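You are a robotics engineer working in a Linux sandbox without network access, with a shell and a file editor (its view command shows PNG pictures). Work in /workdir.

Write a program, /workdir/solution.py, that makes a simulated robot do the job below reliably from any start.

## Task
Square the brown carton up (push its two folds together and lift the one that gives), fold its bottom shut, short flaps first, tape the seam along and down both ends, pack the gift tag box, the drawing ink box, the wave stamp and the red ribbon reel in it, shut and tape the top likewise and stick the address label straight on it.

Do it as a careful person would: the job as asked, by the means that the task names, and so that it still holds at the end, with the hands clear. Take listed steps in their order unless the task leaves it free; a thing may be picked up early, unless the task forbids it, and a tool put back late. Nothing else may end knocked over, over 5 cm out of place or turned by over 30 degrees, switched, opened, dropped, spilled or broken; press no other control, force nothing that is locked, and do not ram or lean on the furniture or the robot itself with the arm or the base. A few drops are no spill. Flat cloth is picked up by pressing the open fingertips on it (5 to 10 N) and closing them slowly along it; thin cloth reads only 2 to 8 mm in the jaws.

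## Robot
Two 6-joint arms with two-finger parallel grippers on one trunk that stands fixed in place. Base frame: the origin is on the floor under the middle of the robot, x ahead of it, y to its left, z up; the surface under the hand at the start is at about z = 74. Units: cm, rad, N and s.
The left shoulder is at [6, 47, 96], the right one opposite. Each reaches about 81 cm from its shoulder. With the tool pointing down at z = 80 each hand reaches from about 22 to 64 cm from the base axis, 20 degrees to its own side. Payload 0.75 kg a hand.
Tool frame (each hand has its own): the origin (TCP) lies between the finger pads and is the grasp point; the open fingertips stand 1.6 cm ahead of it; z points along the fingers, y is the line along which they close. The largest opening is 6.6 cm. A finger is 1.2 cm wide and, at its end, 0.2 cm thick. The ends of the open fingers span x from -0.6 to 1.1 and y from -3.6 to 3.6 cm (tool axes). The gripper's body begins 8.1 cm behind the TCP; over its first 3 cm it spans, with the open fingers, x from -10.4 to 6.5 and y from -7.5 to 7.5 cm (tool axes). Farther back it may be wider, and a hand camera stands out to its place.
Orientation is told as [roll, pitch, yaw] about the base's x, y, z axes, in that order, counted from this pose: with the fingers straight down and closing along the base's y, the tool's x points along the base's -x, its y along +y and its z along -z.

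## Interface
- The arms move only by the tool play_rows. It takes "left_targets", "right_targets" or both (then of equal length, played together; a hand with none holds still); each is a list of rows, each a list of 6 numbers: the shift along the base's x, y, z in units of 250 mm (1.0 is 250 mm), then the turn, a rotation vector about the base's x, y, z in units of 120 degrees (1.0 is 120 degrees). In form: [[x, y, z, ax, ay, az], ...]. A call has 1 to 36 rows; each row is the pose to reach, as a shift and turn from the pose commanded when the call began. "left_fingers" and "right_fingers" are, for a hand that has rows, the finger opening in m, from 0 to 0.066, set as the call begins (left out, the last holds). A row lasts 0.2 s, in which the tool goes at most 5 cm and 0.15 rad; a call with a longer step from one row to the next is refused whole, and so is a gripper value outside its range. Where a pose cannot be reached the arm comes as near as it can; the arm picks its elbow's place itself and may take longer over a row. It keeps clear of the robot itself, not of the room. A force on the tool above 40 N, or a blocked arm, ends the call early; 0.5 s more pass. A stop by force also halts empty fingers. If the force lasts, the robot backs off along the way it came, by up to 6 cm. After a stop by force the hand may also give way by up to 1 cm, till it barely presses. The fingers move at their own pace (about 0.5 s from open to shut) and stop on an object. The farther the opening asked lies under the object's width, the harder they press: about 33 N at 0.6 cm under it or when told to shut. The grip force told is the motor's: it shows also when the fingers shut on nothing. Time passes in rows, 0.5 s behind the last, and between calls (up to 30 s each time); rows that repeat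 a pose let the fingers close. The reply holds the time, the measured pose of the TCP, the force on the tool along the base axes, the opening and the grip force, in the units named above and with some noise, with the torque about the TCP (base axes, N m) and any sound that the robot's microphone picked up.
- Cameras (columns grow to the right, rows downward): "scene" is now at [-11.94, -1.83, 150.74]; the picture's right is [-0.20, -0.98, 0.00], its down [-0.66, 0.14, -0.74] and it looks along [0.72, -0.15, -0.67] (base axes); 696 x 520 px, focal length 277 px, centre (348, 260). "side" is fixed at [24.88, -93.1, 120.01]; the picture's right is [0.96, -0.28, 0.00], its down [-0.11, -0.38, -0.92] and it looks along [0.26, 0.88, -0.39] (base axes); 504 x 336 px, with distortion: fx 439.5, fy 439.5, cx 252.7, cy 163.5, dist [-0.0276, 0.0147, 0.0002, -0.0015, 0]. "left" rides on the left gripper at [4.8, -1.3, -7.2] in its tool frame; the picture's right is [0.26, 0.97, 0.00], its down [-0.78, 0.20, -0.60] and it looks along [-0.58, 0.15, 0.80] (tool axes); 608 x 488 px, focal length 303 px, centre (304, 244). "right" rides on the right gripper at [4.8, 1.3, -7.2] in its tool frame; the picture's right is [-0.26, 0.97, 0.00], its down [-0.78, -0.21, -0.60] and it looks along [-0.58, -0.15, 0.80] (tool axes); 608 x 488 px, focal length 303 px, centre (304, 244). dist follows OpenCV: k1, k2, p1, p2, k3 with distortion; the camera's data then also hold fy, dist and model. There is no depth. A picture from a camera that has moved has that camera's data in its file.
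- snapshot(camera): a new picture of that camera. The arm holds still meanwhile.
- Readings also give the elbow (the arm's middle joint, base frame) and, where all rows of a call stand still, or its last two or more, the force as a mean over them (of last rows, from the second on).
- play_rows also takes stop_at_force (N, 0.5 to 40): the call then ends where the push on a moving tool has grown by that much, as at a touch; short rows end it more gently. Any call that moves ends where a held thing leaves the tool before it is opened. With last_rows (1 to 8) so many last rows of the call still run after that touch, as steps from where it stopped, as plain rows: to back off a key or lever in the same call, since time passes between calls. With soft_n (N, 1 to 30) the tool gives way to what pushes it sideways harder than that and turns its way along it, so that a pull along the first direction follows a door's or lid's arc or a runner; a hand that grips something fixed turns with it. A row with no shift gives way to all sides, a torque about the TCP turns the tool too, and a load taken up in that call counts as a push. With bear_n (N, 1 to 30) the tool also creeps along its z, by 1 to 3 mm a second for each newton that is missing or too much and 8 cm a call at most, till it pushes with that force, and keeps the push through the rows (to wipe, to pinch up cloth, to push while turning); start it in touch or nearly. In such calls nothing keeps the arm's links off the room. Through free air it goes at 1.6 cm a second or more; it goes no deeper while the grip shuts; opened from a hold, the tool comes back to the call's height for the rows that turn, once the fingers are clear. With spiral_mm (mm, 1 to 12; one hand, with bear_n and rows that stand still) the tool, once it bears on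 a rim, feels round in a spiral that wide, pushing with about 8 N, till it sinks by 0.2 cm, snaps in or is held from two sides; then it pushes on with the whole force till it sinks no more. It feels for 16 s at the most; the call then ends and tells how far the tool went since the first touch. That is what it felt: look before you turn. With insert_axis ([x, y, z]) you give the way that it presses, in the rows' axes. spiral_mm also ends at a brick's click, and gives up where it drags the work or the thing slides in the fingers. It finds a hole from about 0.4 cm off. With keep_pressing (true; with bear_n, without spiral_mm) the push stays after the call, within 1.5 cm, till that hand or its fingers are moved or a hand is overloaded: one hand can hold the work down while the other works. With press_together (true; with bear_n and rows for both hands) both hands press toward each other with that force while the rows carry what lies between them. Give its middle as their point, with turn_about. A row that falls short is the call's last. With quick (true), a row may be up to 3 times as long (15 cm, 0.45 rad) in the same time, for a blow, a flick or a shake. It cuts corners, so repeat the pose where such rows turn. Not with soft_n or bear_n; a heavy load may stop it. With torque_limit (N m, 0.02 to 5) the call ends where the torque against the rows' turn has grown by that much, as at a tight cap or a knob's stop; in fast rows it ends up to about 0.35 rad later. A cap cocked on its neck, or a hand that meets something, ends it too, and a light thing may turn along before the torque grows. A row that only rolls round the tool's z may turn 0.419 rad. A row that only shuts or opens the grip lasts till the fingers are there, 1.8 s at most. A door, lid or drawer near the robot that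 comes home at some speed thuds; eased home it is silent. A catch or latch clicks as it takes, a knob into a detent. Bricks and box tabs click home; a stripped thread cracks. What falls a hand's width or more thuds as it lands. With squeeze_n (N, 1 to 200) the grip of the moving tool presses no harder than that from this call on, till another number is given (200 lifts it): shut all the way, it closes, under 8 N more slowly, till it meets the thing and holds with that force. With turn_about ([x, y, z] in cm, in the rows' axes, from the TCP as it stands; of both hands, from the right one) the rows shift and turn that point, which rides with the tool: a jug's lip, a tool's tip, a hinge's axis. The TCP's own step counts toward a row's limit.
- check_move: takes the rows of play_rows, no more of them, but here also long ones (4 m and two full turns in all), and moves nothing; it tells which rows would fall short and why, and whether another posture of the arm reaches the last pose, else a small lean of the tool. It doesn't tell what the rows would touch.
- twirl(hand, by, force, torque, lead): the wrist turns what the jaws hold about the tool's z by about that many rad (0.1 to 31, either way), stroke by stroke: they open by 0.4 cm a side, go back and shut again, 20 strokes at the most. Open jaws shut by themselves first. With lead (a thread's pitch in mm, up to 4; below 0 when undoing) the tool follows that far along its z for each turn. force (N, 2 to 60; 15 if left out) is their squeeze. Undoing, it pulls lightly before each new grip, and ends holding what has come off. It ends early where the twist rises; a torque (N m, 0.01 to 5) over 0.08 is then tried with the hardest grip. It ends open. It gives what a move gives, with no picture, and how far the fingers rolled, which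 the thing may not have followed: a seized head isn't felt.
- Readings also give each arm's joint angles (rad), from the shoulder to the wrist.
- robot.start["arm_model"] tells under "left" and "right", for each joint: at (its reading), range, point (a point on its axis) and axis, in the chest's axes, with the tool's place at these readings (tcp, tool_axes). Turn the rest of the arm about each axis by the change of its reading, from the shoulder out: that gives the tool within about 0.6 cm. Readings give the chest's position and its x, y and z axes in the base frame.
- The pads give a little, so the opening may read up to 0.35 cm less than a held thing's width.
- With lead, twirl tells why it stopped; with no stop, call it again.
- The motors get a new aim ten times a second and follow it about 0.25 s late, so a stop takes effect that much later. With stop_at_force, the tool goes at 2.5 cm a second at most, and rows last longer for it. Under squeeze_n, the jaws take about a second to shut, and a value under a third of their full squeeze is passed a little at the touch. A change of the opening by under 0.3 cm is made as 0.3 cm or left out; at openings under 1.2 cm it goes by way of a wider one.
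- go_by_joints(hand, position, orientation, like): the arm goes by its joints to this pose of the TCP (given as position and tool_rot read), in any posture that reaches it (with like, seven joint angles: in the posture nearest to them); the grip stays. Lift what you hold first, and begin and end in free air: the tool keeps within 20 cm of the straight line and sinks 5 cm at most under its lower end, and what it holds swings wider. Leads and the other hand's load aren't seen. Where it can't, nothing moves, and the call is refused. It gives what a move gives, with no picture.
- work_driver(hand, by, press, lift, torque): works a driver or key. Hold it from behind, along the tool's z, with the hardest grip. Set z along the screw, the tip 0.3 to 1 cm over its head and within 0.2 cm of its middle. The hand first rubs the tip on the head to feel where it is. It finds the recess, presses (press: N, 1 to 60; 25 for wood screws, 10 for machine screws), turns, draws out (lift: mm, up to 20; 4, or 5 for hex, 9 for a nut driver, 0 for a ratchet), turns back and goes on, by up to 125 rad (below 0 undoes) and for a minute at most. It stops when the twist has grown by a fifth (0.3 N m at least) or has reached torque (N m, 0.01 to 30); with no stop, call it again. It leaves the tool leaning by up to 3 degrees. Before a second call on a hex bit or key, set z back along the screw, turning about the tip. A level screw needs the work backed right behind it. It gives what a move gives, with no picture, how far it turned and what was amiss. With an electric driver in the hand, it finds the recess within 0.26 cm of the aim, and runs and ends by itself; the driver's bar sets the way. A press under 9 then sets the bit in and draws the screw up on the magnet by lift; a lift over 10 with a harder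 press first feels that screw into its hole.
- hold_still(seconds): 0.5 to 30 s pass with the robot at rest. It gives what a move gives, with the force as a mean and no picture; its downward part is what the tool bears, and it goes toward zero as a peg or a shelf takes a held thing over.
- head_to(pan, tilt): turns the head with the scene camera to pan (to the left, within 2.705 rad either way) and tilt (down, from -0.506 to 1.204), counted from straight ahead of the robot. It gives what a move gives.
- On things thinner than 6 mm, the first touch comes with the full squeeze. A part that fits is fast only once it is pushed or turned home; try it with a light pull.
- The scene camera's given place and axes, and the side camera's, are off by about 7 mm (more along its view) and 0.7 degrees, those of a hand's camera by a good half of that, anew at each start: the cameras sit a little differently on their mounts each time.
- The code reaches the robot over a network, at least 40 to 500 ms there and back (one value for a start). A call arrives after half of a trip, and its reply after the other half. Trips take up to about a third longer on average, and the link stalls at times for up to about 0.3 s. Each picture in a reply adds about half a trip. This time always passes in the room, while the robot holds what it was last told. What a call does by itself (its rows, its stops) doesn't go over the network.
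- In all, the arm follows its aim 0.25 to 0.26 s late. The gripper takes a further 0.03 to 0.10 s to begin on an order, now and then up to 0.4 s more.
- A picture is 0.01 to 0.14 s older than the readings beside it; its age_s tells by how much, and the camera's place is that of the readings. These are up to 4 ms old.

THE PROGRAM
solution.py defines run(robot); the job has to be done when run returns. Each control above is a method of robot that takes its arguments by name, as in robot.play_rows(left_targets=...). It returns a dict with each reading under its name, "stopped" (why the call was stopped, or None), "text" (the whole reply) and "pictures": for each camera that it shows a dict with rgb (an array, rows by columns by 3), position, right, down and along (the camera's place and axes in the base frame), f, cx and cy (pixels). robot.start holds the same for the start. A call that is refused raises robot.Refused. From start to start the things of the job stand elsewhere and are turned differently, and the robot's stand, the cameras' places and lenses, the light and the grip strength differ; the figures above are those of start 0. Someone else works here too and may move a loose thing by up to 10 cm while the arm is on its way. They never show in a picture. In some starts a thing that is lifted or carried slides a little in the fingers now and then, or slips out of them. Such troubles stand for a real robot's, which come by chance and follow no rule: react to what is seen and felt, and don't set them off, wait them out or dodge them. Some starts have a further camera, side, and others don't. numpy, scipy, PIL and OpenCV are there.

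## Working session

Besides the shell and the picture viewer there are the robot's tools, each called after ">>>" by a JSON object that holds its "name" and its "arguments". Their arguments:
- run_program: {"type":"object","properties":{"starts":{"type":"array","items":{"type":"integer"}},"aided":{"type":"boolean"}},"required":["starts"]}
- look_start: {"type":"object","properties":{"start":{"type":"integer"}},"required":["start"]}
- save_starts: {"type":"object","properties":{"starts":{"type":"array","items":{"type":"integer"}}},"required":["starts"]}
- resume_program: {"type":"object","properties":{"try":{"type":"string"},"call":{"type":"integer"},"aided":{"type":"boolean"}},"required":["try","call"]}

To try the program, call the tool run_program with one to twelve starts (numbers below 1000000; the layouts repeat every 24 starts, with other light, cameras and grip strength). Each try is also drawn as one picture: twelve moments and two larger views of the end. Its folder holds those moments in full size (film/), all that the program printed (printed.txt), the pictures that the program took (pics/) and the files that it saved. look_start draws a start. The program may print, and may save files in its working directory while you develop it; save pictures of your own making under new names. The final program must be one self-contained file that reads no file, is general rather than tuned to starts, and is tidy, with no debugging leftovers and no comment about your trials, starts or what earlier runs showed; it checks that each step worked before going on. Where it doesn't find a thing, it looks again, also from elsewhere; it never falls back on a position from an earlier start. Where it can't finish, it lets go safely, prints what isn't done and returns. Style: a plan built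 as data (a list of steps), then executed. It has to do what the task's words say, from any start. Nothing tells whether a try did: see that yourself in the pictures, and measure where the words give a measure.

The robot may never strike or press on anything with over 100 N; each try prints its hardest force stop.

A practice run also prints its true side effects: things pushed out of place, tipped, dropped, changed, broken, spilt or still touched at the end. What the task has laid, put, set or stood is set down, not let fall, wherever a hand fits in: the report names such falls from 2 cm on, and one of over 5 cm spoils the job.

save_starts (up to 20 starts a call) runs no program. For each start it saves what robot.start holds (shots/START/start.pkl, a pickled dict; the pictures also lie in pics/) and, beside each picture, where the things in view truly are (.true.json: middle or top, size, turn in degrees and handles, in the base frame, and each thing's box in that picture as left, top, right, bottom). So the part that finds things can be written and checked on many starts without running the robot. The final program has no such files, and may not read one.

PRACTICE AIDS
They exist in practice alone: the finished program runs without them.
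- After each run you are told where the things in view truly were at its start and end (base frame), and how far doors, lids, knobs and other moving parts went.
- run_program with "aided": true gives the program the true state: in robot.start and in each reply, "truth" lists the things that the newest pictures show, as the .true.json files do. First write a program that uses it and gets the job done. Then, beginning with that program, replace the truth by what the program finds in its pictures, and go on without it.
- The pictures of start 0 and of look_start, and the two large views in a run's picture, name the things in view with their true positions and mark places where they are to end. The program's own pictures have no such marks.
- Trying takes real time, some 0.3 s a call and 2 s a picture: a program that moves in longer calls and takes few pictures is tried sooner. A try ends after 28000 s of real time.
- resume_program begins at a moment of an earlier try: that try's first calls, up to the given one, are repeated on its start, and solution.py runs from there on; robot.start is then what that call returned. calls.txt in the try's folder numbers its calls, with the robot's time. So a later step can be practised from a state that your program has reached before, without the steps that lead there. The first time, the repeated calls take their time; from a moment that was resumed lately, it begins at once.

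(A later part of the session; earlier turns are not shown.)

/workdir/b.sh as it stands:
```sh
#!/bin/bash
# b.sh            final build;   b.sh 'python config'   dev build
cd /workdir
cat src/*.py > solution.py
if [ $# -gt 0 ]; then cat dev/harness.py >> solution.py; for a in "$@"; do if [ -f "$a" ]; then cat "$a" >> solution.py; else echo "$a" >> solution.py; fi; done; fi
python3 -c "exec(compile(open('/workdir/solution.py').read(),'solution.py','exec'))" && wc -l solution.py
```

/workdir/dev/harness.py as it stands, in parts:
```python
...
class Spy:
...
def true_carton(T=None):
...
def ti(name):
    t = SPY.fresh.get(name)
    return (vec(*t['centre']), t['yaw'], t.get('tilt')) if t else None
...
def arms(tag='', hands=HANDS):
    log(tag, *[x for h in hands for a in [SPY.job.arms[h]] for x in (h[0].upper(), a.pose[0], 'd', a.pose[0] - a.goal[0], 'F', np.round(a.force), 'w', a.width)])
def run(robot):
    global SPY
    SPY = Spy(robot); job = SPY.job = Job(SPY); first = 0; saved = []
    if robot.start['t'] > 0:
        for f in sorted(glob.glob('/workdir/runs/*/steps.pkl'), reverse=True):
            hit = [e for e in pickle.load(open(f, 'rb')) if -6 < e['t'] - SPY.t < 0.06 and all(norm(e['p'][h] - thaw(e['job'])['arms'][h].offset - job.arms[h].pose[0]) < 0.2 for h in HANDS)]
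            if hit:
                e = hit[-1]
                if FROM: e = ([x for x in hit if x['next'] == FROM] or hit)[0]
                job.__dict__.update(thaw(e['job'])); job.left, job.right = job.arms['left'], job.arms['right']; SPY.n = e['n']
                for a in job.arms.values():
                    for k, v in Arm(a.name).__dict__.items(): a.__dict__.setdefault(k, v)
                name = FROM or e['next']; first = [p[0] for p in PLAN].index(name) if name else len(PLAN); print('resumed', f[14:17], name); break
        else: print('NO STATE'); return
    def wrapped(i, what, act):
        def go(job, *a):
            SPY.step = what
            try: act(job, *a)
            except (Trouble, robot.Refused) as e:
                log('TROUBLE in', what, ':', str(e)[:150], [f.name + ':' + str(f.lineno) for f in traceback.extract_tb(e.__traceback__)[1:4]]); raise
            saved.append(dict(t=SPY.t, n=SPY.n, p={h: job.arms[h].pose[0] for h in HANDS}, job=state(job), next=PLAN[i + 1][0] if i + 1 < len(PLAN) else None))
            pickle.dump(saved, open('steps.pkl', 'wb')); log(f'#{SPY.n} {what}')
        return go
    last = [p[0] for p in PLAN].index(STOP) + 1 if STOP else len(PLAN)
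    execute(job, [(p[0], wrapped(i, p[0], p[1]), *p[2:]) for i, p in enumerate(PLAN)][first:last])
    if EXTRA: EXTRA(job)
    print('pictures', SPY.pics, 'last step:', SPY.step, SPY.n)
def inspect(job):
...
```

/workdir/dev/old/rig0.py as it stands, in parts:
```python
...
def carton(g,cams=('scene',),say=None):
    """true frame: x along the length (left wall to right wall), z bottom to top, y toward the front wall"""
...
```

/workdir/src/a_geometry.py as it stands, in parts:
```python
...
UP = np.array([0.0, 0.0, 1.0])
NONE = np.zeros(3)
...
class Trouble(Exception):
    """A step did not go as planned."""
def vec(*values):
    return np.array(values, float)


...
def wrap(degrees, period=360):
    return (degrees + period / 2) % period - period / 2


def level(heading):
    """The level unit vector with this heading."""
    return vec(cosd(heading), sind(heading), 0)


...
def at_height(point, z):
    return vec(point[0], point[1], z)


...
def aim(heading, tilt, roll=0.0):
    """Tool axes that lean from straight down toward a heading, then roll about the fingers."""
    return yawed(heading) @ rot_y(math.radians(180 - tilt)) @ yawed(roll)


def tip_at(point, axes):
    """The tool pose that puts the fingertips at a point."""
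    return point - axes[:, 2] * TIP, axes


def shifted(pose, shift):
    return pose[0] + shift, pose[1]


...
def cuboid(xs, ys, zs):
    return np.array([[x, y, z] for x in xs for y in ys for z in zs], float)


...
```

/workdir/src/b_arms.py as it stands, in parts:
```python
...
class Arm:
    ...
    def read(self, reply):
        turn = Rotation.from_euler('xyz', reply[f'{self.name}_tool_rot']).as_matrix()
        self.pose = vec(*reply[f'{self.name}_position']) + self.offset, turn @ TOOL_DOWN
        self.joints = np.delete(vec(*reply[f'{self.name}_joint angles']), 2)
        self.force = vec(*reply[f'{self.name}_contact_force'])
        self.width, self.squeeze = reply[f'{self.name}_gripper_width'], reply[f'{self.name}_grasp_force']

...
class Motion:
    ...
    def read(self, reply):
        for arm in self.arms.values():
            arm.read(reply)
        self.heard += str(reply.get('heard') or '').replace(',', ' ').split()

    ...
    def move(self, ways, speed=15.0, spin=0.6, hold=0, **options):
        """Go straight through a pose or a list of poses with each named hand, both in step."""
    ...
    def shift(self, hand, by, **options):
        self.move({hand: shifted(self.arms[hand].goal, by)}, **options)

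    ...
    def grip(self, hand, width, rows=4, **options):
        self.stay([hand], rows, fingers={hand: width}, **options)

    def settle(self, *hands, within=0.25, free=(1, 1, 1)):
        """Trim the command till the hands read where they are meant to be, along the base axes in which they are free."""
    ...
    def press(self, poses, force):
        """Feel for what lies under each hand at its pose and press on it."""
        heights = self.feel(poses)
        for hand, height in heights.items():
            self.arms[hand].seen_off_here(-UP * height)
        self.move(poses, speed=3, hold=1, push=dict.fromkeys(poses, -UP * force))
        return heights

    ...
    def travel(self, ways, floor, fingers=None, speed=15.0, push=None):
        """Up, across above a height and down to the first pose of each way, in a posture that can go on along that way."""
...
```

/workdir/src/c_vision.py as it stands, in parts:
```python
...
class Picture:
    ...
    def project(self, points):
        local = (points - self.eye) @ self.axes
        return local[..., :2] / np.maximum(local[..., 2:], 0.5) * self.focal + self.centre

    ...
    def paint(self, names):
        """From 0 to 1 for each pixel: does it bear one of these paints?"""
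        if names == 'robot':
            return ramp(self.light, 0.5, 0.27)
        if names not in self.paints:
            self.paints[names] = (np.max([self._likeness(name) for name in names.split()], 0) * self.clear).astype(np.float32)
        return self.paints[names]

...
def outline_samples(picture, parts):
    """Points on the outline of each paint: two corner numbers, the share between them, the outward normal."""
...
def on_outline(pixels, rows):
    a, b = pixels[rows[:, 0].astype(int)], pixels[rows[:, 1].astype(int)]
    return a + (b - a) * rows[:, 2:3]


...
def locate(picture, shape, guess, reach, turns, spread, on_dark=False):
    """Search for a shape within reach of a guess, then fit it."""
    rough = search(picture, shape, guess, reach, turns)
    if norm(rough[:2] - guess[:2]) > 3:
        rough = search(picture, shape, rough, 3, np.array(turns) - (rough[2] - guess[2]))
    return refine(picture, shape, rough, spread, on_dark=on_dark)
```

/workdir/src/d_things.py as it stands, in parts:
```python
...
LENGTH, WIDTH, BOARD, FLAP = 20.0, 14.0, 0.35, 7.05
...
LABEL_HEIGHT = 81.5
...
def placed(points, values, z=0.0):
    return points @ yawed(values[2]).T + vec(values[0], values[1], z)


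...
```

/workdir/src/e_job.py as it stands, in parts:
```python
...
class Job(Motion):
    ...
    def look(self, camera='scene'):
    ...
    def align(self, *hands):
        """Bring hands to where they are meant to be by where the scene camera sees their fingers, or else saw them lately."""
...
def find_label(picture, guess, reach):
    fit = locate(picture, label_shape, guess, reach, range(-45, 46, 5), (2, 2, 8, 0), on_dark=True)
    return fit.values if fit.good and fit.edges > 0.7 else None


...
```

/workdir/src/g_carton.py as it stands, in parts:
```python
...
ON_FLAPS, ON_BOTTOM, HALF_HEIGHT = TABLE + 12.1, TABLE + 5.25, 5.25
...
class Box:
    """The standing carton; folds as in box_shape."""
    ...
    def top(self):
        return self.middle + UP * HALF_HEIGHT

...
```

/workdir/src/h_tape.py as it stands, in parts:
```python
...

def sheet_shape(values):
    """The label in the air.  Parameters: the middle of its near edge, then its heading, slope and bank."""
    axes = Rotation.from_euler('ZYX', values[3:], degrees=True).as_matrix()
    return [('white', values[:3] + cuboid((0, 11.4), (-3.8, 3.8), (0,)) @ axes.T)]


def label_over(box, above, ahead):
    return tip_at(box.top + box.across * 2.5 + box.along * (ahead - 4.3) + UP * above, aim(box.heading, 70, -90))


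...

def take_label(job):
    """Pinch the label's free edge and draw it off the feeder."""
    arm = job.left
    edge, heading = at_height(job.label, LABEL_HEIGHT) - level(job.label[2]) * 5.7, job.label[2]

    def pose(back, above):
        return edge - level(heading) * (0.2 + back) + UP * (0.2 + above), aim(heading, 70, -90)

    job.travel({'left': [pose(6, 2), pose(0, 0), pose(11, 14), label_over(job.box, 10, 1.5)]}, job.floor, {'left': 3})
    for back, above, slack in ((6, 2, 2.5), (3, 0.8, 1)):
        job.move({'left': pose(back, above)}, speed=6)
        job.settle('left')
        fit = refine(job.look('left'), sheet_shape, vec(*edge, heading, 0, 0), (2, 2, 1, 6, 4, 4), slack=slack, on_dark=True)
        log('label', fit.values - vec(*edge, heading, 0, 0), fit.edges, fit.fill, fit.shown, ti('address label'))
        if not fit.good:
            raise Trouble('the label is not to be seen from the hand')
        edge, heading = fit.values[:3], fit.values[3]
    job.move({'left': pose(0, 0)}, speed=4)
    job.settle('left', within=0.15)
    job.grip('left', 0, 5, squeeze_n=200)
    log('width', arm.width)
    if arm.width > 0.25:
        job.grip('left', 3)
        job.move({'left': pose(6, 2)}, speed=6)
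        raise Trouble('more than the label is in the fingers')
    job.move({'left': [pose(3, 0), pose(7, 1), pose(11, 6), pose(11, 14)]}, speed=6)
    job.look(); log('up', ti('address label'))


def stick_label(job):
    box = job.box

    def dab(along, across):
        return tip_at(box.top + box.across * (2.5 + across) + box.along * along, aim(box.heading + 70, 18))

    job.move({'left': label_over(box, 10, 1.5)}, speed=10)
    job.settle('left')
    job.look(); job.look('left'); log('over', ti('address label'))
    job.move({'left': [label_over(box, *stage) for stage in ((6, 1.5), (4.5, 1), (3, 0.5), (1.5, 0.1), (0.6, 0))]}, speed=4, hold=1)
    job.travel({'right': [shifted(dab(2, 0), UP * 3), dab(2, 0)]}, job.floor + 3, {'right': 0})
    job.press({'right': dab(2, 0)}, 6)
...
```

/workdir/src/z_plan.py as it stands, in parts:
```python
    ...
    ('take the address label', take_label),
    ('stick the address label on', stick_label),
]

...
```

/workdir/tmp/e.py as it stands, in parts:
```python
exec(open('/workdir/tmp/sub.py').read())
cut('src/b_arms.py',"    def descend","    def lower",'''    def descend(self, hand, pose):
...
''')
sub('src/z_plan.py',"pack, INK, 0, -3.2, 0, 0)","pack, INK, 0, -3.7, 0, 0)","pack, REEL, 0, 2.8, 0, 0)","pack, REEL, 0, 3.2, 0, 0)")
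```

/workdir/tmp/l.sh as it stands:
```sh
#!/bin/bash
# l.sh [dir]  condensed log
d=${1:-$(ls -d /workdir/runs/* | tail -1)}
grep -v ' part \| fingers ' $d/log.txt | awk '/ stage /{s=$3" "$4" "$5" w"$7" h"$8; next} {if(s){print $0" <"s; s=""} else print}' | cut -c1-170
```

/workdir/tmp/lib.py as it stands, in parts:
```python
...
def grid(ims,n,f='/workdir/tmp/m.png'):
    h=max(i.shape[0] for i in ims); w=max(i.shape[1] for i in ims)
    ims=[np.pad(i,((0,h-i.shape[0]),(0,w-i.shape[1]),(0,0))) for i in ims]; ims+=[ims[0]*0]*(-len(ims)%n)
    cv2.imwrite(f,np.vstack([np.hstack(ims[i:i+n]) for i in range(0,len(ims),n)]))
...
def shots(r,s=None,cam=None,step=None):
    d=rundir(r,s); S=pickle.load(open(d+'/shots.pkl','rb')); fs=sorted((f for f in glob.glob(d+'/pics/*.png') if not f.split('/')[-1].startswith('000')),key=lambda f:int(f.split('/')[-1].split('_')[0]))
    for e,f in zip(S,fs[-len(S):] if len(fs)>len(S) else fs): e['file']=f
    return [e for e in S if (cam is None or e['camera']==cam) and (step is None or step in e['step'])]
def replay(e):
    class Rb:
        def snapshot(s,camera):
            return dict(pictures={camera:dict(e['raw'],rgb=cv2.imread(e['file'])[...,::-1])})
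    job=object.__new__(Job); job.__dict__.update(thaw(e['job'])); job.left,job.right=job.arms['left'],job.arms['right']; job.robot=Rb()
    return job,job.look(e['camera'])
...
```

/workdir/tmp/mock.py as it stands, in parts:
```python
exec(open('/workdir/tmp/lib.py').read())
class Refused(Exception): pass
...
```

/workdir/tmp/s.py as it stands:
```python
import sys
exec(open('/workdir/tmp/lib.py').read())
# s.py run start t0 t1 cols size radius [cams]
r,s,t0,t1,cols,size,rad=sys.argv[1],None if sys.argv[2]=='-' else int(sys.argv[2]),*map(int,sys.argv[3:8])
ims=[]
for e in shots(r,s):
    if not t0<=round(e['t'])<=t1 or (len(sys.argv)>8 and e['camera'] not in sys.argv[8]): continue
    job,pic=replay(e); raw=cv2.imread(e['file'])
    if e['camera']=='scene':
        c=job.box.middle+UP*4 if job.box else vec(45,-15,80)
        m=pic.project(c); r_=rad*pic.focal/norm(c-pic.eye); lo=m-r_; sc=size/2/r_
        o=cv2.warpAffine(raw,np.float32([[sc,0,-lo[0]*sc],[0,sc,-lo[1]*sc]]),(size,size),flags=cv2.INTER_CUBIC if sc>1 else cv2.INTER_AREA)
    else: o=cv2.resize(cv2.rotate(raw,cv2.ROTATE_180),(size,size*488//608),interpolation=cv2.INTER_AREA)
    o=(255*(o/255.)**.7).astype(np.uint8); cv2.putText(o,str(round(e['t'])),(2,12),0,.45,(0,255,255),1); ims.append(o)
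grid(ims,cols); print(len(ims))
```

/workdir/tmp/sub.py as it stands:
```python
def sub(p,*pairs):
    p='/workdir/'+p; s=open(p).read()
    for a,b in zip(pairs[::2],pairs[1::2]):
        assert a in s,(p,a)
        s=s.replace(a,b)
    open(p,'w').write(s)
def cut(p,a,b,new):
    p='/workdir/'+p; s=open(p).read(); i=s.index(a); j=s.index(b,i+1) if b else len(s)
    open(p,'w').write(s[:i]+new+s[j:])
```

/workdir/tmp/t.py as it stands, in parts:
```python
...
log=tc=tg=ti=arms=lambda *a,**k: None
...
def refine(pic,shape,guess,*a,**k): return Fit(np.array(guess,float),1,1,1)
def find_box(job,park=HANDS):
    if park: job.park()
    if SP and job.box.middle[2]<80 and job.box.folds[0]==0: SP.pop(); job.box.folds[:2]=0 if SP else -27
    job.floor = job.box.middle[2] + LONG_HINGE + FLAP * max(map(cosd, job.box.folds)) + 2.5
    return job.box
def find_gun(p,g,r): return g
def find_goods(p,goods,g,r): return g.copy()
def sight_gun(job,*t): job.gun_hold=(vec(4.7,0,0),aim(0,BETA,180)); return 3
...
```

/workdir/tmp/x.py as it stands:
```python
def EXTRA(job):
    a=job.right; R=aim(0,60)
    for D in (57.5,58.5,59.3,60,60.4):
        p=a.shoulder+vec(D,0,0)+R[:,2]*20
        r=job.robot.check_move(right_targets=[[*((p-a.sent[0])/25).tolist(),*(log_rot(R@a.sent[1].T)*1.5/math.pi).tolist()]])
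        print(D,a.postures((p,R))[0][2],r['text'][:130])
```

>>> {"name": "resume_program", "arguments": {"try": "runs/078_start16", "call": 1103, "aided": true}}

```text
start 16: the program ran to its end; ended at 1541 s after 68 calls; force stops 0; side effects: none; picture: runs/079_start16/film.png
truly, at the start (base frame, cm): brown carton middle [44.0, -8.9, 74.2], turned -96.0 degrees; gift tag box middle [31.6, 12.9, 75.5], turned 161.0 degrees; brown carton inside top [39.6, -8.4, 81.3], turned -96.0 degrees; drawing ink box middle [32.4, 22.5, 76.7], turned 101.0 degrees; wave stamp middle [42.7, 10.4, 75.3], turned 177.0 degrees; red ribbon reel middle [43.6, 17.3, 75.2], turned -77.0 degrees; address label middle [53.5, 11.9, 81.5], turned -104.0 degrees; brown carton left bottom flap middle [36.1, -5.0, 74.8], turned to 0.0 degrees (shut 90.0, open 0.0); brown carton front bottom flap middle [35.4, -7.9, 74.2], turned to 0.0 degrees (shut 90.0, open 0.0); brown carton back bottom flap middle [33.9, -21.8, 75.1], turned to 0.0 degrees (shut 90.0, open 0.0); brown carton left wall middle [44.3, -5.9, 74.8], turned to 2.0 degrees (shut 90.0, open 0.0); brown carton back wall middle [42.5, -22.8, 75.1], turned to 178.0 degrees (shut 90.0, open 0.0); brown carton left top flap middle [52.5, -6.8, 74.8], turned to 0.0 degrees (shut 90.0, open 0.0); brown carton front top flap middle [52.6, -9.8, 74.2], turned to 0.0 degrees (shut 90.0, open 0.0); brown carton back top flap middle [51.1, -23.7, 75.1], turned to 0.0 degrees (shut 90.0, open 0.0); label feeder middle [56.1, 11.3, 77.7], turned -104.0 degrees
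truly, at the end (base frame, cm): brown carton middle [52.4, -6.0, 79.2], turned -23.0 degrees; address label middle [51.4, -9.2, 84.6], turned -110.0 degrees; blue tape gun middle [50.2, -46.6, 76.9], turned 19.0 degrees; label feeder middle [56.1, 11.3, 77.7], turned -104.0 degrees; brown carton back wall middle [47.1, -19.4, 79.5], turned to 91.6 degrees (shut 90.0, open 0.0); brown carton back top flap middle [48.6, -16.0, 84.5], turned to 90.5 degrees (shut 90.0, open 0.0); brown carton left top flap middle [43.8, -10.0, 83.9], turned to 91.6 degrees (shut 90.0, open 0.0); brown carton left wall middle [40.4, -8.7, 79.4], turned to 88.4 degrees (shut 90.0, open 0.0); brown carton front top flap middle [51.1, -9.2, 84.3], turned to 90.3 degrees (shut 90.0, open 0.0)
truly, parts that move: brown carton left bottom flap turns from 90 (shut) to 0 (open) degrees: 0 at the start, 0 to 89.6 on the way, 89.6 at the end; brown carton front bottom flap turns from 90 (shut) to 0 (open) degrees: 0 at the start, 0 to 88.9 on the way, 88.9 at the end; brown carton back bottom flap turns from 90 (shut) to 0 (open) degrees: 0 at the start, 0 to 0 on the way, 0 at the end; brown carton left wall turns from 90 (shut) to 0 (open) degrees: 2 at the start, 2 to 88.5 on the way, 88.4 at the end; brown carton back wall turns from 90 (shut) to 0 (open) degrees: 178 at the start, 91.5 to 178 on the way, 91.6 at the end; brown carton left top flap turns from 90 (shut) to 0 (open) degrees: 0 at the start, 0 to 91.6 on the way, 91.6 at the end; brown carton front top flap turns from 90 (shut) to 0 (open) degrees: 0 at the start, 0 to 90.4 on the way, 90.3 at the end; brown carton back top flap turns from 90 (shut) to 0 (open) degrees: 0 at the start, 0 to 90.5 on the way, 90.5 at the end
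resumed 078 slide the carton away from the label feeder
All steps are done.
pictures 11 last step: stick the address label on 1171
```

```bash
cd /workdir; tmp/l.sh | tail -60
```

```text
1435 box [42.2 -7.9 -27.9 -1.9 84.5 90.2 88.8 87.3] 1.0 0.9 1.0
1435 TRUE c [43.7 -8. 79.4] ex -26.8 ez [0.01, 0.02, 1.0] th 88 bt90 fb89 ft90 lt90
1442 align left [-0.3 0.4 0.]
1442 align right None
1449 felt left 0.0 0.41 right 0.5 0.51
1456 box [44.2 -13.9 -26.9 -1.7 85.7 89.5 88.8 85.3] 0.9 0.9 1.0
1456 TRUE c [45.6 -14. 79.4] ex -26.0 ez [0.01, 0.02, 1.0] th 88 bt90 ft90 lt90 rt90
1456 #1121 slide the carton away from the label feeder
1468 label [0.3 -1.5 0.3 -3. -1.5 -0.1] 1.0 0.9 0.9 (array([53.5, 11.9, 81.5]), -104.0, 0)
1470 label [0.2 0.2 -0.1 -0. -1.4 0.1] 1.0 0.9 0.9 (array([53.5, 11.9, 81.5]), -104.0, 0)
1474 width 0.0
1479 up (array([41.9, 15.3, 92.5]), -104.0, 35)
1479 #1134 take the address label
1484 over (array([47.4, -11.1, 91.4]), -114.0, 36)
1496 felt right 0.0 0.40
1530 end (array([51.4, -9.2, 84.6]), -110.0, 1)
1530 TRUE c [49.8 -12.7 79.4] ex -23.2 ez [0.01, 0.02, 1.0] th 88 bt90 ft90 lt92
1530 #1166 stick the address label on
1534 label (array([51.4, -9.2, 84.6]), -110.0, 1)
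1534 TRUE c [49.8 -12.7 79.4] ex -23.2 ez [0.01, 0.02, 1.0] th 88 bt90 fb89 ft90 lt92 rt93
1538 label (array([51.4, -9.2, 84.6]), -110.0, 1)
1538 TRUE c [49.8 -12.7 79.4] ex -23.2 ez [0.01, 0.02, 1.0] th 88 bt90 fb89 ft90 lb90 lt92
```

```bash
cd /workdir; python3 tmp/s.py 79 16 1440 1560 3 420 20; sed -n '/take_label/,$p' runs/079_start16/trace.txt | cut -c1-130 | head -48
```

```text
10
1122 1464 attempt>take_label>travel L [40.2 14.9 92.7] d[-0.1 -0.2 -0.9] F[-1 -0 2] w3.01
1123 1465 take_label>travel>move L [40.2 14.9 83.7] d[-0.2 -0.1 -1 ] F[-2 1 3] w3.01
1124 1466 attempt>take_label>move L [40.2 14.9 83.7] d[-0.2 -0.2 -1.1] F[-2 2 3] w3.01
1125 1467 take_label>settle>stay L [40.2 14.9 83.7] d[0 -0.2 -0 ] F[2 -2 -6] w3.01
1126 1468 take_label>settle>stay L [40.2 14.9 83.7] d[-0.1 0 0 ] F[2 -3 -4] w3.01
1128 1470 attempt>take_label>move L [43.5 12.9 82.8] d[0 -0 -0] F[-2 3 2] w3.01
1130 1472 attempt>take_label>move L [46.5 12.2 81.9] d[0.1 0.1 0.2] F[-2 2 2] w3.01
1131 1472 take_label>settle>stay L [46.5 12.2 81.9] d[0.1 0 -0 ] F[-3 2 2] w3.01
1132 1474 take_label>grip>stay L [46.5 12.2 81.9] d[0.4 -0.1 1 ] F[-12 10 13] w0.0
1133 1479 attempt>take_label>move L [36 15.5 95.9] d[-0.2 0 0 ] F[-1 -0 -3] w0.0
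1135 1482 attempt>stick_label>move L [41.5 -9.7 95 ] d[-0.2 0.1 0.3] F[-3 5 2] w0.0
1136 1484 stick_label>settle>stay L [41.5 -9.7 95 ] d[-0.2 -0.1 0.1] F[-3 5 2] w0.0
1137 1484 stick_label>settle>stay L [41.5 -9.7 95 ] d[-0 -0.1 -0 ] F[-4 6 2] w0.0
1140 1488 attempt>stick_label>move L [40.1 -9.1 85.6] d[0.5 -0.1 0.7] F[-1 3 6] w0.0
1141 1492 attempt>stick_label>travel R [46.7 -12.9 91.9] d[-1.6 -0.1 -2.1] F[-4 -4 0] w0.0
1142 1492 stick_label>travel>move R [46.7 -12.9 89 ] d[-1.7 -0.1 -2.1] F[1 1 2] w0.0
1143 1494 press>feel>move R [46.7 -12.9 86.9] d[-1.3 0.1 -0.5] F[-8 -6 26] w0.0
1144 1495 press>feel>move R [46.7 -12.9 86.5] d[-1.2 0.2 -0 ] F[-10 -9 26] w0.0
1145 1496 press>feel>move R [46.7 -12.9 85.6] d[-1 0.3 0.4] F[-11 -10 32] w0.0
1146 1497 stick_label>press>move R [46.7 -12.9 86 ] d[-1 0.3 0 ] F[-7 -7 32] w0.0
1147 1498 stick_label>grip>stay L [40.1 -9.1 85.6] d[1.2 0.3 0.8] F[2 1 7] w1.09
1148 1503 attempt>stick_label>move L [33 -5.4 94 ] d[0.5 0.3 -0.6] F[2 -5 -3] w1.22
1149 1504 stick_label>shift>move R [46.7 -12.9 87.5] d[-1.3 -0.2 -1.4] F[-3 -2 -1] w0.0
1150 1505 attempt>stick_label>move R [43.2 -11.1 87.5] d[-0.5 -0.7 -1.5] F[6 2 6] w0.0
1151 1506 attempt>stick_label>move R [43.2 -11.1 86 ] d[-0.3 -0.3 0 ] F[-6 -10 33] w0.0
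1152 1507 stick_label>shift>move R [43.2 -11.1 87.5] d[-0.7 -0.7 -1.4] F[3 -1 3] w0.0
1153 1508 attempt>stick_label>move R [41.6 -8.1 87.5] d[0.3 -1.2 -1.5] F[-2 -9 8] w0.0
1154 1510 attempt>stick_label>move R [41.6 -8.1 86 ] d[0.5 -0.8 0 ] F[-3 -10 34] w0.0
1155 1511 stick_label>shift>move R [41.6 -8.1 87.5] d[0.3 -1.1 -1.4] F[5 -2 2] w0.0
1156 1512 attempt>stick_label>move R [39.8 -11.6 87.5] d[-0.9 0.2 -1.4] F[4 5 4] w0.0
1157 1514 attempt>stick_label>move R [39.8 -11.6 86 ] d[-0.8 0.5 -0 ] F[-7 -7 36] w0.0
1158 1514 stick_label>shift>move R [39.8 -11.6 87.5] d[-1.1 -0 -1.4] F[3 4 2] w0.0
1159 1516 attempt>stick_label>move R [48 -15.8 87.5] d[-1.8 0.8 -1.5] F[-6 -1 7] w0.0
1160 1518 attempt>stick_label>move R [48 -15.8 86 ] d[-1.5 1.2 -0 ] F[-10 -4 30] w0.0
1161 1519 stick_label>shift>move R [48 -15.8 87.5] d[-1.7 0.8 -1.5] F[-0 2 2] w0.0
1162 1520 attempt>stick_label>move R [49.9 -12.3 87.5] d[-1 -0.2 -1.5] F[-6 -6 9] w0.0
1163 1521 attempt>stick_label>move R [49.9 -12.3 86 ] d[-0.7 0.1 -0 ] F[-8 -8 31] w0.0
1164 1523 stick_label>shift>move R [49.9 -12.3 89.4] d[-1.4 -0.3 -2.4] F[4 3 -2] w0.0
1165 1530 stick_label>park>travel L [31 27 103] d[-0.2 -0.4 -0.8] F[3 -4 0] w1.22 R [34 -52 103] d[-1.5 -0.2 -2.3] F[3 -0 -0] w0.0
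1167 1534 inspect>travel R [55.7 -26.5 96.5] d[-1.7 -0 -2.3] F[-7 -2 -1] w6.59
1169 1538 inspect>travel R [41.5 -12.6 97.5] d[-1.4 -0.1 -2.5] F[6 6 1] w6.59
```

View /workdir/tmp/m.png

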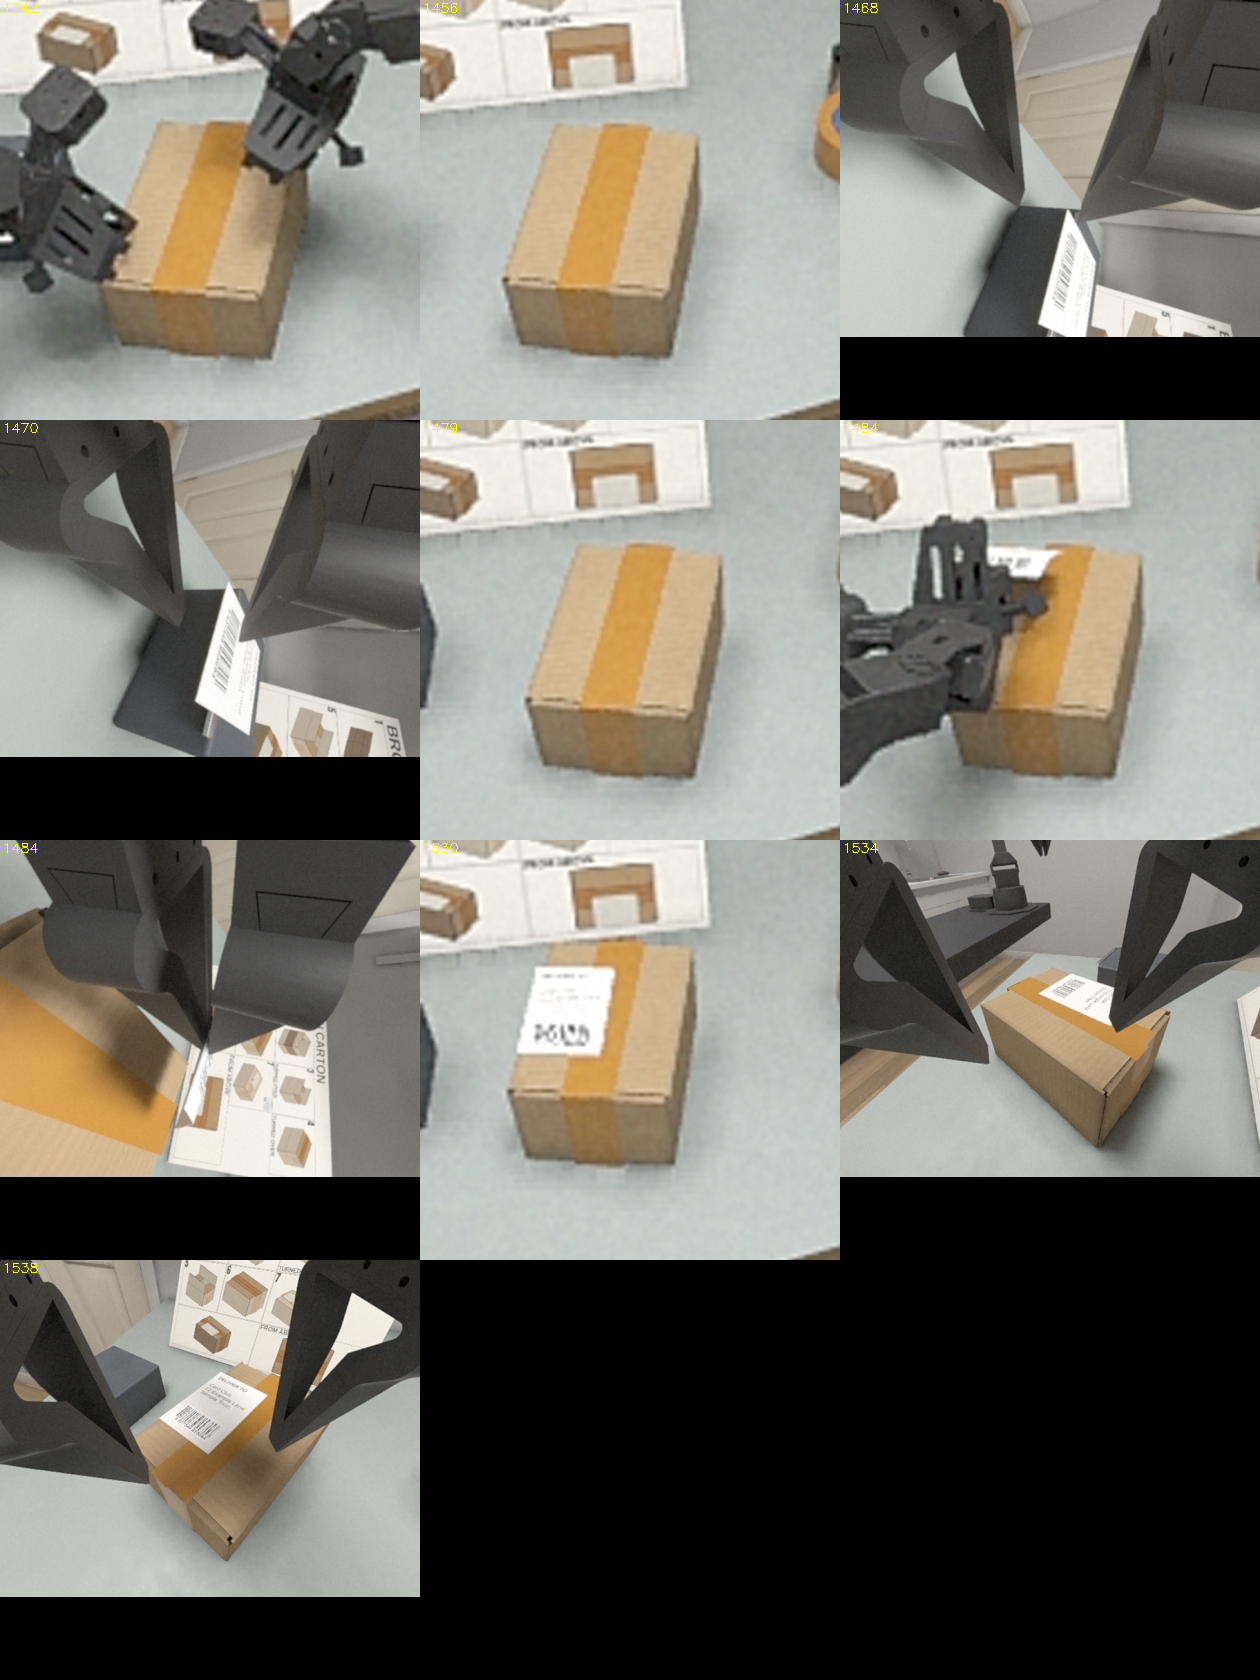

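```bash
cd /workdir; python3 - <<'E'
exec(open('/workdir/tmp/lib.py').read())
S=shots(79,16)
a=cv2.rotate(cv2.imread(S[-1]['file']),cv2.ROTATE_180)[:200,230:560]
b=cv2.imread(S[-3]['file']); job,pic=replay(S[-3]); m=pic.project(vec(78,-8,82)).astype(int); b=b[m[1]-60:m[1]+40,m[0]-70:m[0]+60]
grid([cv2.resize(a,None,fx=2.4,fy=2.4,interpolation=cv2.INTER_CUBIC),cv2.resize(b,None,fx=5,fy=5,interpolation=cv2.INTER_CUBIC)],2)
E
grep -i -A3 "label" shots/16/pics/000_scene.true.json | head -30
```

```text
{"time_s": 0.0, "things": [{"name": "brown carton", "centre": [44.0, -8.9, 74.2], "size": [20.0, 10.1, 0.4], "yaw": -96.0, "tilt": 0, "foot_top_z": [74.0, 74.3]}, {"name": "gift tag box", "centre": [31.6, 12.9, 75.5], "size": [9.0, 5.2, 3.0], "yaw": 161.0, "tilt": 0, "foot_top_z": [74.0, 77.0], "box": [260, 296, 287, 328]}, {"name": "brown carton inside", "top": [39.6, -8.4, 81.3], "size": [18.8, 12.8], "yaw": -96.0}, {"name": "drawing ink box", "centre": [32.4, 22.5, 76.7], "size": [4.2, 4.2, 5.5], "yaw": 101.0, "tilt": 0, "foot_top_z": [74.0, 79.5], "box": [231, 300, 252, 324]}, {"name": "wave stamp", "centre": [42.7, 10.4, 75.3], "size": [6.4, 4.0, 2.7], "yaw": 177.0, "tilt": 0, "foot_top_z": [74.0, 76.7], "box": [274, 272, 288, 292]}, {"name": "red ribbon reel", "centre": [43.6, 17.3, 75.2], "size": [5.2, 5.2, 2.4], "yaw": -77.0, "tilt": 0, "foot_top_z": [74.0, 76.4], "box": [252, 275, 270, 292]}, {"name": "address label", "centre": [53.5, 11.9, 81.5], "size": [7.6, 11.4, 0.0], "yaw": -104.0, "tilt": 0, "foot_top_z": [81.4, 81.6], "box": [258, 236, 287, 261]}, {"name": "brown carton left bottom flap", "centre": [36.1, -5.0, 74.8], "handles": [[33.2, -6.9, 74.9]], "moves": "turns", "axis": [-0.11, -0.99, 0.03], "pivot": [39.7, -5.4, 74.8], "now": 0.0, "shut_open": [90.0, 0.0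], "box": [309, 281, 349, 303]}, {"name": "brown carton front bottom flap", "centre": [35.4, -7.9, 74.2], "handles": [[33.1, -4.4, 74.2]], "moves": "turns", "axis": [0.11, 0.99, 0.0], "pivot": [39.0, -8.3, 74.2], "now": 0.0, "shut_open": [90.0, 0.0], "box": [309, 283, 368, 304]}, {"name": "brown carton back bottom flap", "centre": [33.9, -21.8, 75.1], "handles": [[30.9, -24.8, 75.1]], "moves": "turns", "axis": [-0.11, -0.99, 0.0], "pivot": [37.5, -22.2, 75.1], "now": 0.0, "shut_open": [90.0, 0.0], "box": [350, 278, 410, 300]}, {"name": "brown carton left wall", "centre": [44.3, -5.9, 74.8], "moves": "turns", "axis": [-0.99, 0.11, 0.0], "pivot": [43.6, -12.8, 74.9], "now": 2.0, "shut_open": [90.0, 0.0], "box": [308, 260, 348, 285]}, {"name": "brown carton back wall", "centre": [42.5, -22.8, 75.1], "moves": "turns", "axis": [-0.99, 0.11, 0.0], "pivot": [41.4, -32.7, 74.9], "now": 178.0, "shut_open": [90.0, 0.0], "box": [346, 256, 406, 283]}, {"name": "brown carton left top flap", "centre": [52.5, -6.8, 74.8], "handles": [[55.2, -7.1, 74.8]], "moves": "turns", "axis": [0.11, 0.99, -0.03], "pivot": [49.0, -6.4, 74.8], "now": 0.0, "shut_open": [90.0, 0.0], "box": [309, 246, 346, 264]}, {"name": "brown carton front top flap", "centre": [52.6, -9.8, 74.2], "handles": [[55.3, -10.1, 74.2]], "moves": "turns", "axis": [-0.11, -0.99, 0.0], "pivot": [49.0, -9.4, 74.2], "now": 0.0, "shut_open": [90.0, 0.0]}, {"name": "brown carton back top flap", "centre": [51.1, -23.7, 75.1], "handles": [[53.8, -24.0, 75.1]], "moves": "turns", "axis": [0.11, 0.99, 0.0], "pivot": [47.5, -23.3, 75.1], "now": 0.0, "shut_open": [90.0, 0.0], "box": [346, 243, 399, 259]}, {"name": "label feeder", "centre": [56.1, 11.3, 77.7], "size": [12.0, 11.8, 7.5], "yaw": -104.0, "tilt": 0, "foot_top_z": [74.0, 81.5],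 "box": [255, 231, 297, 267]}]}
```

View /workdir/tmp/m.png

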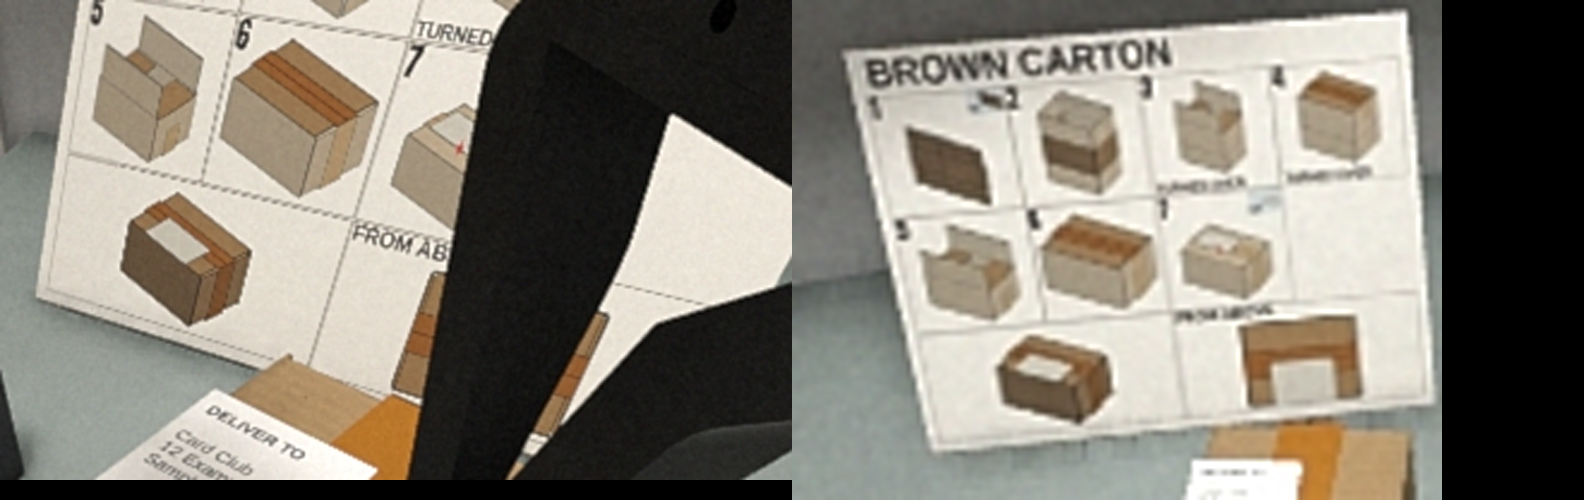

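```bash
cd /workdir; cat > tmp/t11.py <<'E'
exec(open('/workdir/tmp/lib.py').read())
def shut_shape(values):
    return [('card tape', placed(cuboid((-10.35,10.35),(-7.35,7.35),(-10.5,0)), values, values[3]))]
ims=[]
for e in shots(79,16):
    if round(e['t']) in (1484,1530,1538,1534):
        job,pic=replay(e); b=job.box; g=vec(*b.middle[:2],b.heading,b.top[2])
        f=refine(pic,shut_shape,g,(2,2,6,1.5 if e['camera']!='scene' else 0),slack=2.5)
        print(e['t'],e['camera'],g,f.values-g,(f.values-g)[:3]@b.across,f.edges,f.fill,f.shown, true_carton(e['truth']) and true_carton(e['truth'])[0])
        o=cv2.imread(e['file'])
        for n,rows in outline_samples(pic,shut_shape(f.values)).items():
            for p in on_outline(pic.project(shut_shape(f.values)[0][1]),rows): cv2.circle(o,tuple(p.round().astype(int).tolist()),1,(255,0,255),-1)
        if e['camera']=='left': ims.append(o); ims.append(np.dstack([pic.paint('card tape')*255]*2+[pic.clear*255]).astype(np.uint8))
        if round(e['t'])==1530:
            l=locate(pic,label_shape,vec(*b.top[:2],b.heading,b.top[2]+.1),9,range(-30,31,5),(2,2,8,0)); print('label',l)
grid(ims,2)
E
python3 tmp/t11.py
```

```text
1484.5 scene [ 44.17 -13.92 -26.88  84.5 ] [-0.19 -0.23  0.78  0.  ] -0.2888424153254753 0.8421052631578947 0.8782893419265747 0.7430167597765364 [ 45.57 -13.95  79.4 ]
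1484.5 left [ 44.17 -13.92 -26.88  84.5 ] [ 0.59 -1.1   0.19  0.45] -0.7093663505150545 0.75 0.9919630289077759 0.16 [ 45.57 -13.95  79.4 ]
1530.2 scene [ 44.17 -13.92 -26.88  84.5 ] [3.89 1.08 3.23 0.  ] 2.723962156538998 0.7803468208092486 0.750917375087738 0.9885714285714285 [ 49.76 -12.71  79.36]
label Fit(values=array([ 49.88,  -9.28, -20.72,  84.6 ]), edges=np.float64(0.9871794871794872), fill=0.9099823236465454, shown=1.0)
1534.4 right [ 44.17 -13.92 -26.88  84.5 ] [-0.74  4.91  1.82 -1.89] 4.048625249517296 0.29347826086956524 0.7541124224662781 0.7389558232931727 [ 49.77 -12.7   79.37]
1537.8 right [ 44.17 -13.92 -26.88  84.5 ] [-1.23 -3.07  4.95 -0.82] -3.2969056697201906 0.13768115942028986 0.32422441244125366 0.5542168674698795 [ 49.77 -12.71  79.38]
```

View /workdir/tmp/m.png

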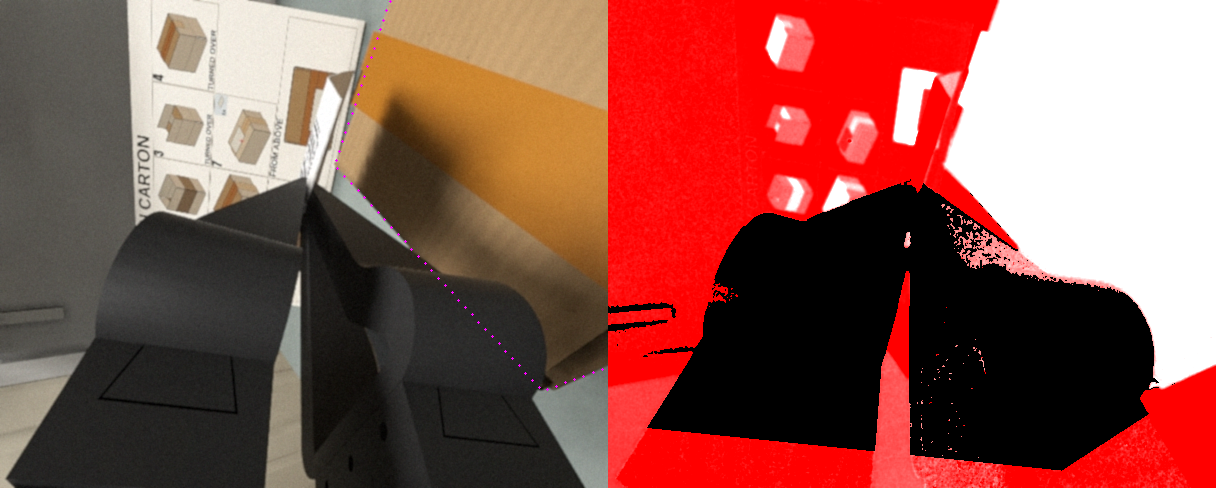

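```bash
cd /workdir; python3 - <<'E'
exec(open('tmp/sub.py').read())
cut('src/h_tape.py','def take_label',None,'''def take_label(job):
    """Pinch the label's free edge and draw it off the feeder."""
    arm = job.left
    seen = find_label(job.look(), job.label, 12)
    job.label = job.label if seen is None else seen
    edge, heading = at_height(job.label, LABEL_HEIGHT) - level(job.label[2]) * 5.7, job.label[2]

    def pose(back, above):
        return edge - level(heading) * (0.4 + back) + UP * (0.5 + above), aim(heading, 70, -90)

    job.travel({'left': [pose(6, 2), pose(0, 0), pose(11, 14), label_over(job.box, 10, 1.5)]}, job.floor, {'left': 3})
    for back, above, slack in ((6, 2, 2.5), (3, 0.6, 1)):
        job.move({'left': pose(back, above)}, speed=6)
        job.settle('left')
        fit = refine(job.look('left'), sheet_shape, vec(*edge, heading, 0, 0), (2, 2, 1, 6, 4, 4), slack=slack, on_dark=True)
        log('label', fit.values - vec(*edge, heading, 0, 0), fit.edges, fit.fill, fit.shown, ti('address label'))
        if not fit.good:
            raise Trouble('the label is not to be seen from the hand')
        edge, heading = fit.values[:3], fit.values[3]
    job.move({'left': pose(0, 0)}, speed=4)
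    job.settle('left', within=0.15)
    for back in (0, 0.4):
        job.move({'left': pose(back, 0)}, speed=4)
        job.grip('left', 0, 5, squeeze_n=200)
        arms('pinch', ['left'])
        if arm.width < 0.25:
            break
        job.grip('left', 3)
    else:
        job.move({'left': pose(6, 2)}, speed=6)
        raise Trouble('more than the label is in the fingers')
    job.move({'left': [pose(3, 0), pose(7, 1), pose(11, 6), pose(11, 14)]}, speed=6)
    job.move({'left': label_over(job.box, 10, 1.5)}, speed=10)
    if find_label(job.look(), job.label, 1) is not None:
        raise Trouble('the label is still on the feeder')


def dab(box, along, across):
    return tip_at(box.top + box.along * along + box.across * across, aim(box.heading + 70, 18))


def lay_label(job):
    """Lower the label, far end first, onto the top as the left camera sees it; the right hand holds it while the left one lets go."""
    box = seen = find_box(job, park=('right',))
    job.move({'left': label_over(box, 10, 1.5)}, speed=10)
    job.settle('left')
    fit = refine(job.look('left'), shut_shape, vec(*box.middle[:2], box.heading, box.top[2]), (1.5, 1.5, 4, 1), slack=2.5)
    if fit.edges > 0.5:
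        seen = Box(vec(*fit.values[:2], fit.values[3] - HALF_HEIGHT), fit.values[2])
    log('over', seen.middle - box.middle, seen.heading - box.heading, fit.edges, ti('address label'))
    job.move({'left': label_over(seen, 7.5, 1.5)}, speed=5)
    job.settle('left')
    job.move({'left': [label_over(seen, *stage) for stage in ((6, 1.5), (4.5, 1), (3, 0.5), (1.5, 0.1), (0.7, 0))]}, speed=4, hold=1)
    spot = dab(box, 2, LABEL_ASIDE)
    job.travel({'right': [shifted(spot, UP * 3), spot]}, job.floor + 3, {'right': 0})
    job.align('right')
    job.press({'right': spot}, 6)
    job.grip('left', 1.2)
    job.move({'left': [label_over(seen, *stage) for stage in ((1, -2), (1.5, -6), (9, -8))]}, speed=4)
    job.shift('right', UP * 3, speed=6, push={'right': NONE})


def label_on_box(job):
    """How far along and across the top the label lies, and how far it is turned."""
    box = find_box(job)
    place = find_label(job.look(), vec(*box.top[:2], box.heading, box.top[2] + 0.1), 8)
    if place is None:
        raise Trouble('the label is not on the carton')
    off = at_height(place - np.append(box.top, 0), 0)
    log('on box', off @ box.along, off @ box.across, wrap(place[2] - box.heading, 180), ti('address label'))
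    return off @ box.along, off @ box.across, wrap(place[2] - box.heading, 180)


def press_label(job):
    along, across, _ = label_on_box(job)
    spots = [dab(job.box, along + x, across + y) for x, y in ((-1.5, 0), (-4.4, 0), (-4.4, 2.4), (0, 2.4), (4.4, 2.4), (4.4, -2.4), (0, -2.4), (-4.4, -2.4))]
    job.travel({'right': [shifted(spots[0], UP * 3)] + spots}, job.floor, {'right': 0})
    job.align('right')
    job.press({'right': spots[0]}, 6)
    for spot in spots[1:]:
        job.shift('right', UP * 1.8, speed=6, push={'right': NONE})
        job.move({'right': shifted(spot, UP * 1.8)}, speed=8)
        job.move({'right': spot}, speed=4, hold=2, push={'right': -UP * 6})
    job.shift('right', UP * 3, speed=6, push={'right': NONE})


def check_label(job):
    if abs(label_on_box(job)[2]) > 8:
        raise Trouble('the label does not lie straight')
''')
sub('src/h_tape.py',"def sheet_shape","""LABEL_ASIDE = 2.4


def shut_shape(values):
    \"\"\"The taped carton.  Parameters: x, y, heading, height of its top.\"\"\"
    a, b = LENGTH / 2 + BOARD, WIDTH / 2 + BOARD
    return [('card tape', placed(cuboid((-a, a), (-b, b), (-2 * HALF_HEIGHT, 0)), values, values[3]))]


def sheet_shape""","box.across * 2.5 + box.along * (ahead - 4.3)","box.across * LABEL_ASIDE + box.along * (ahead - 4.6)")
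sub('src/z_plan.py',"    ('stick the address label on', stick_label),\n","""    ('lay the label on the top', lay_label),
    ('press the label down', press_label),
    ('check the label with the hands clear', check_label),
""")
sub('tmp/t.py',"def find_gun(p,g,r): return g","def find_gun(p,g,r): return g\ndef find_label(p,g,r): return g if r==8 else None")
sub('dev/harness.py',"    if EXTRA: EXTRA(job)\n","    if EXTRA and 'hands clear' in SPY.step: EXTRA(job)\n")
E
python3 tmp/t.py | grep -v FEEDER;  ./b.sh "EXTRA=inspect"
```

```text
0 [63.5  6.5  1.  81.5]
28 18 lay the label on the top the left arm cannot follow its path at [40. -8. 96.] ['lay_label:367', 'move:215', 'play:168', '_play_till_stop:177', '<genexpr>:177', '_cmd:38', 'commands:114']
21 [69.1 14.1  4.  81.5]
35 18 lay the label on the top the left arm cannot follow its path at [41. -8. 96.] ['lay_label:367', 'move:215', 'play:168', '_play_till_stop:177', '<genexpr>:177', '_cmd:38', 'commands:114']
16 [ 53.5  11.9 -14.   81.5]
23 12 lay the label on the top the left arm cannot follow its path at [40. -8. 96.] ['lay_label:367', 'move:215', 'play:168', '_play_till_stop:177', '<genexpr>:177', '_cmd:38', 'commands:114']
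22 [ 61.2  11.7 -26.   81.5]
28 24 lay the label on the top the left arm cannot follow its path at [40. -8. 96.] ['lay_label:367', 'move:215', 'play:168', '_play_till_stop:177', '<genexpr>:177', '_cmd:38', 'commands:114']
2 [58.8  2.6  7.  81.5]
     take the address label 0.12 ('left', 6, [41.0, -12.0, 95.0], 53.1)
30 18 lay the label on the top the left arm cannot follow its path at [40. -8. 96.] ['lay_label:367', 'move:215', 'play:168', '_play_till_stop:177', '<genexpr>:177', '_cmd:38', 'commands:114']
16 [ 53.5  11.9 -14.   81.5]
28 18 lay the label on the top the left arm cannot follow its path at [40. -8. 96.] ['lay_label:367', 'move:215', 'play:168', '_play_till_stop:177', '<genexpr>:177', '_cmd:38', 'commands:114']
2360 solution.py
```

```bash
cd /workdir; sed -i 's/if park: job.park()/if park: job.park(*park)/' tmp/t.py; python3 tmp/t.py | grep -v FEEDER;  ./b.sh "EXTRA=inspect"; cat tmp/summ.py
```

```text
0 [63.5  6.5  1.  81.5]
ok 906.2000000000003 4 486
21 [69.1 14.1  4.  81.5]
ok 908.7000000000002 4 487
16 [ 53.5  11.9 -14.   81.5]
ok 931.7 4 503
22 [ 61.2  11.7 -26.   81.5]
ok 914.6000000000001 6 490
2 [58.8  2.6  7.  81.5]
     take the address label 0.12 ('left', 6, [41.0, -12.0, 95.0], 53.1)
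     lay the label on the top 0.12 ('left', 6, [41.0, -12.0, 95.0], 53.1)
ok 909.8000000000002 2 484
16 [ 53.5  11.9 -14.   81.5]
ok 909.1000000000003 4 487
2360 solution.py
import json,glob,pickle,sys
for s in range(24):
    th={}
    for f in glob.glob(f'shots/{s}/pics/*.true.json'):
        for t in json.load(open(f))['things']:
            th[t['name']]=t
    d=pickle.load(open(f'shots/{s}/start.pkl','rb'))
    print('==',s, list(d['pictures'].keys()), d['left_position'], d['right_position'], d['head pan, tilt'], d['chest position'])
    for n,t in th.items():
        if 'flap' in n or 'wall' in n: continue
        print('   ',n, t.get('centre',t.get('top')), t.get('size'), t.get('yaw'), t.get('foot_top_z'))
```

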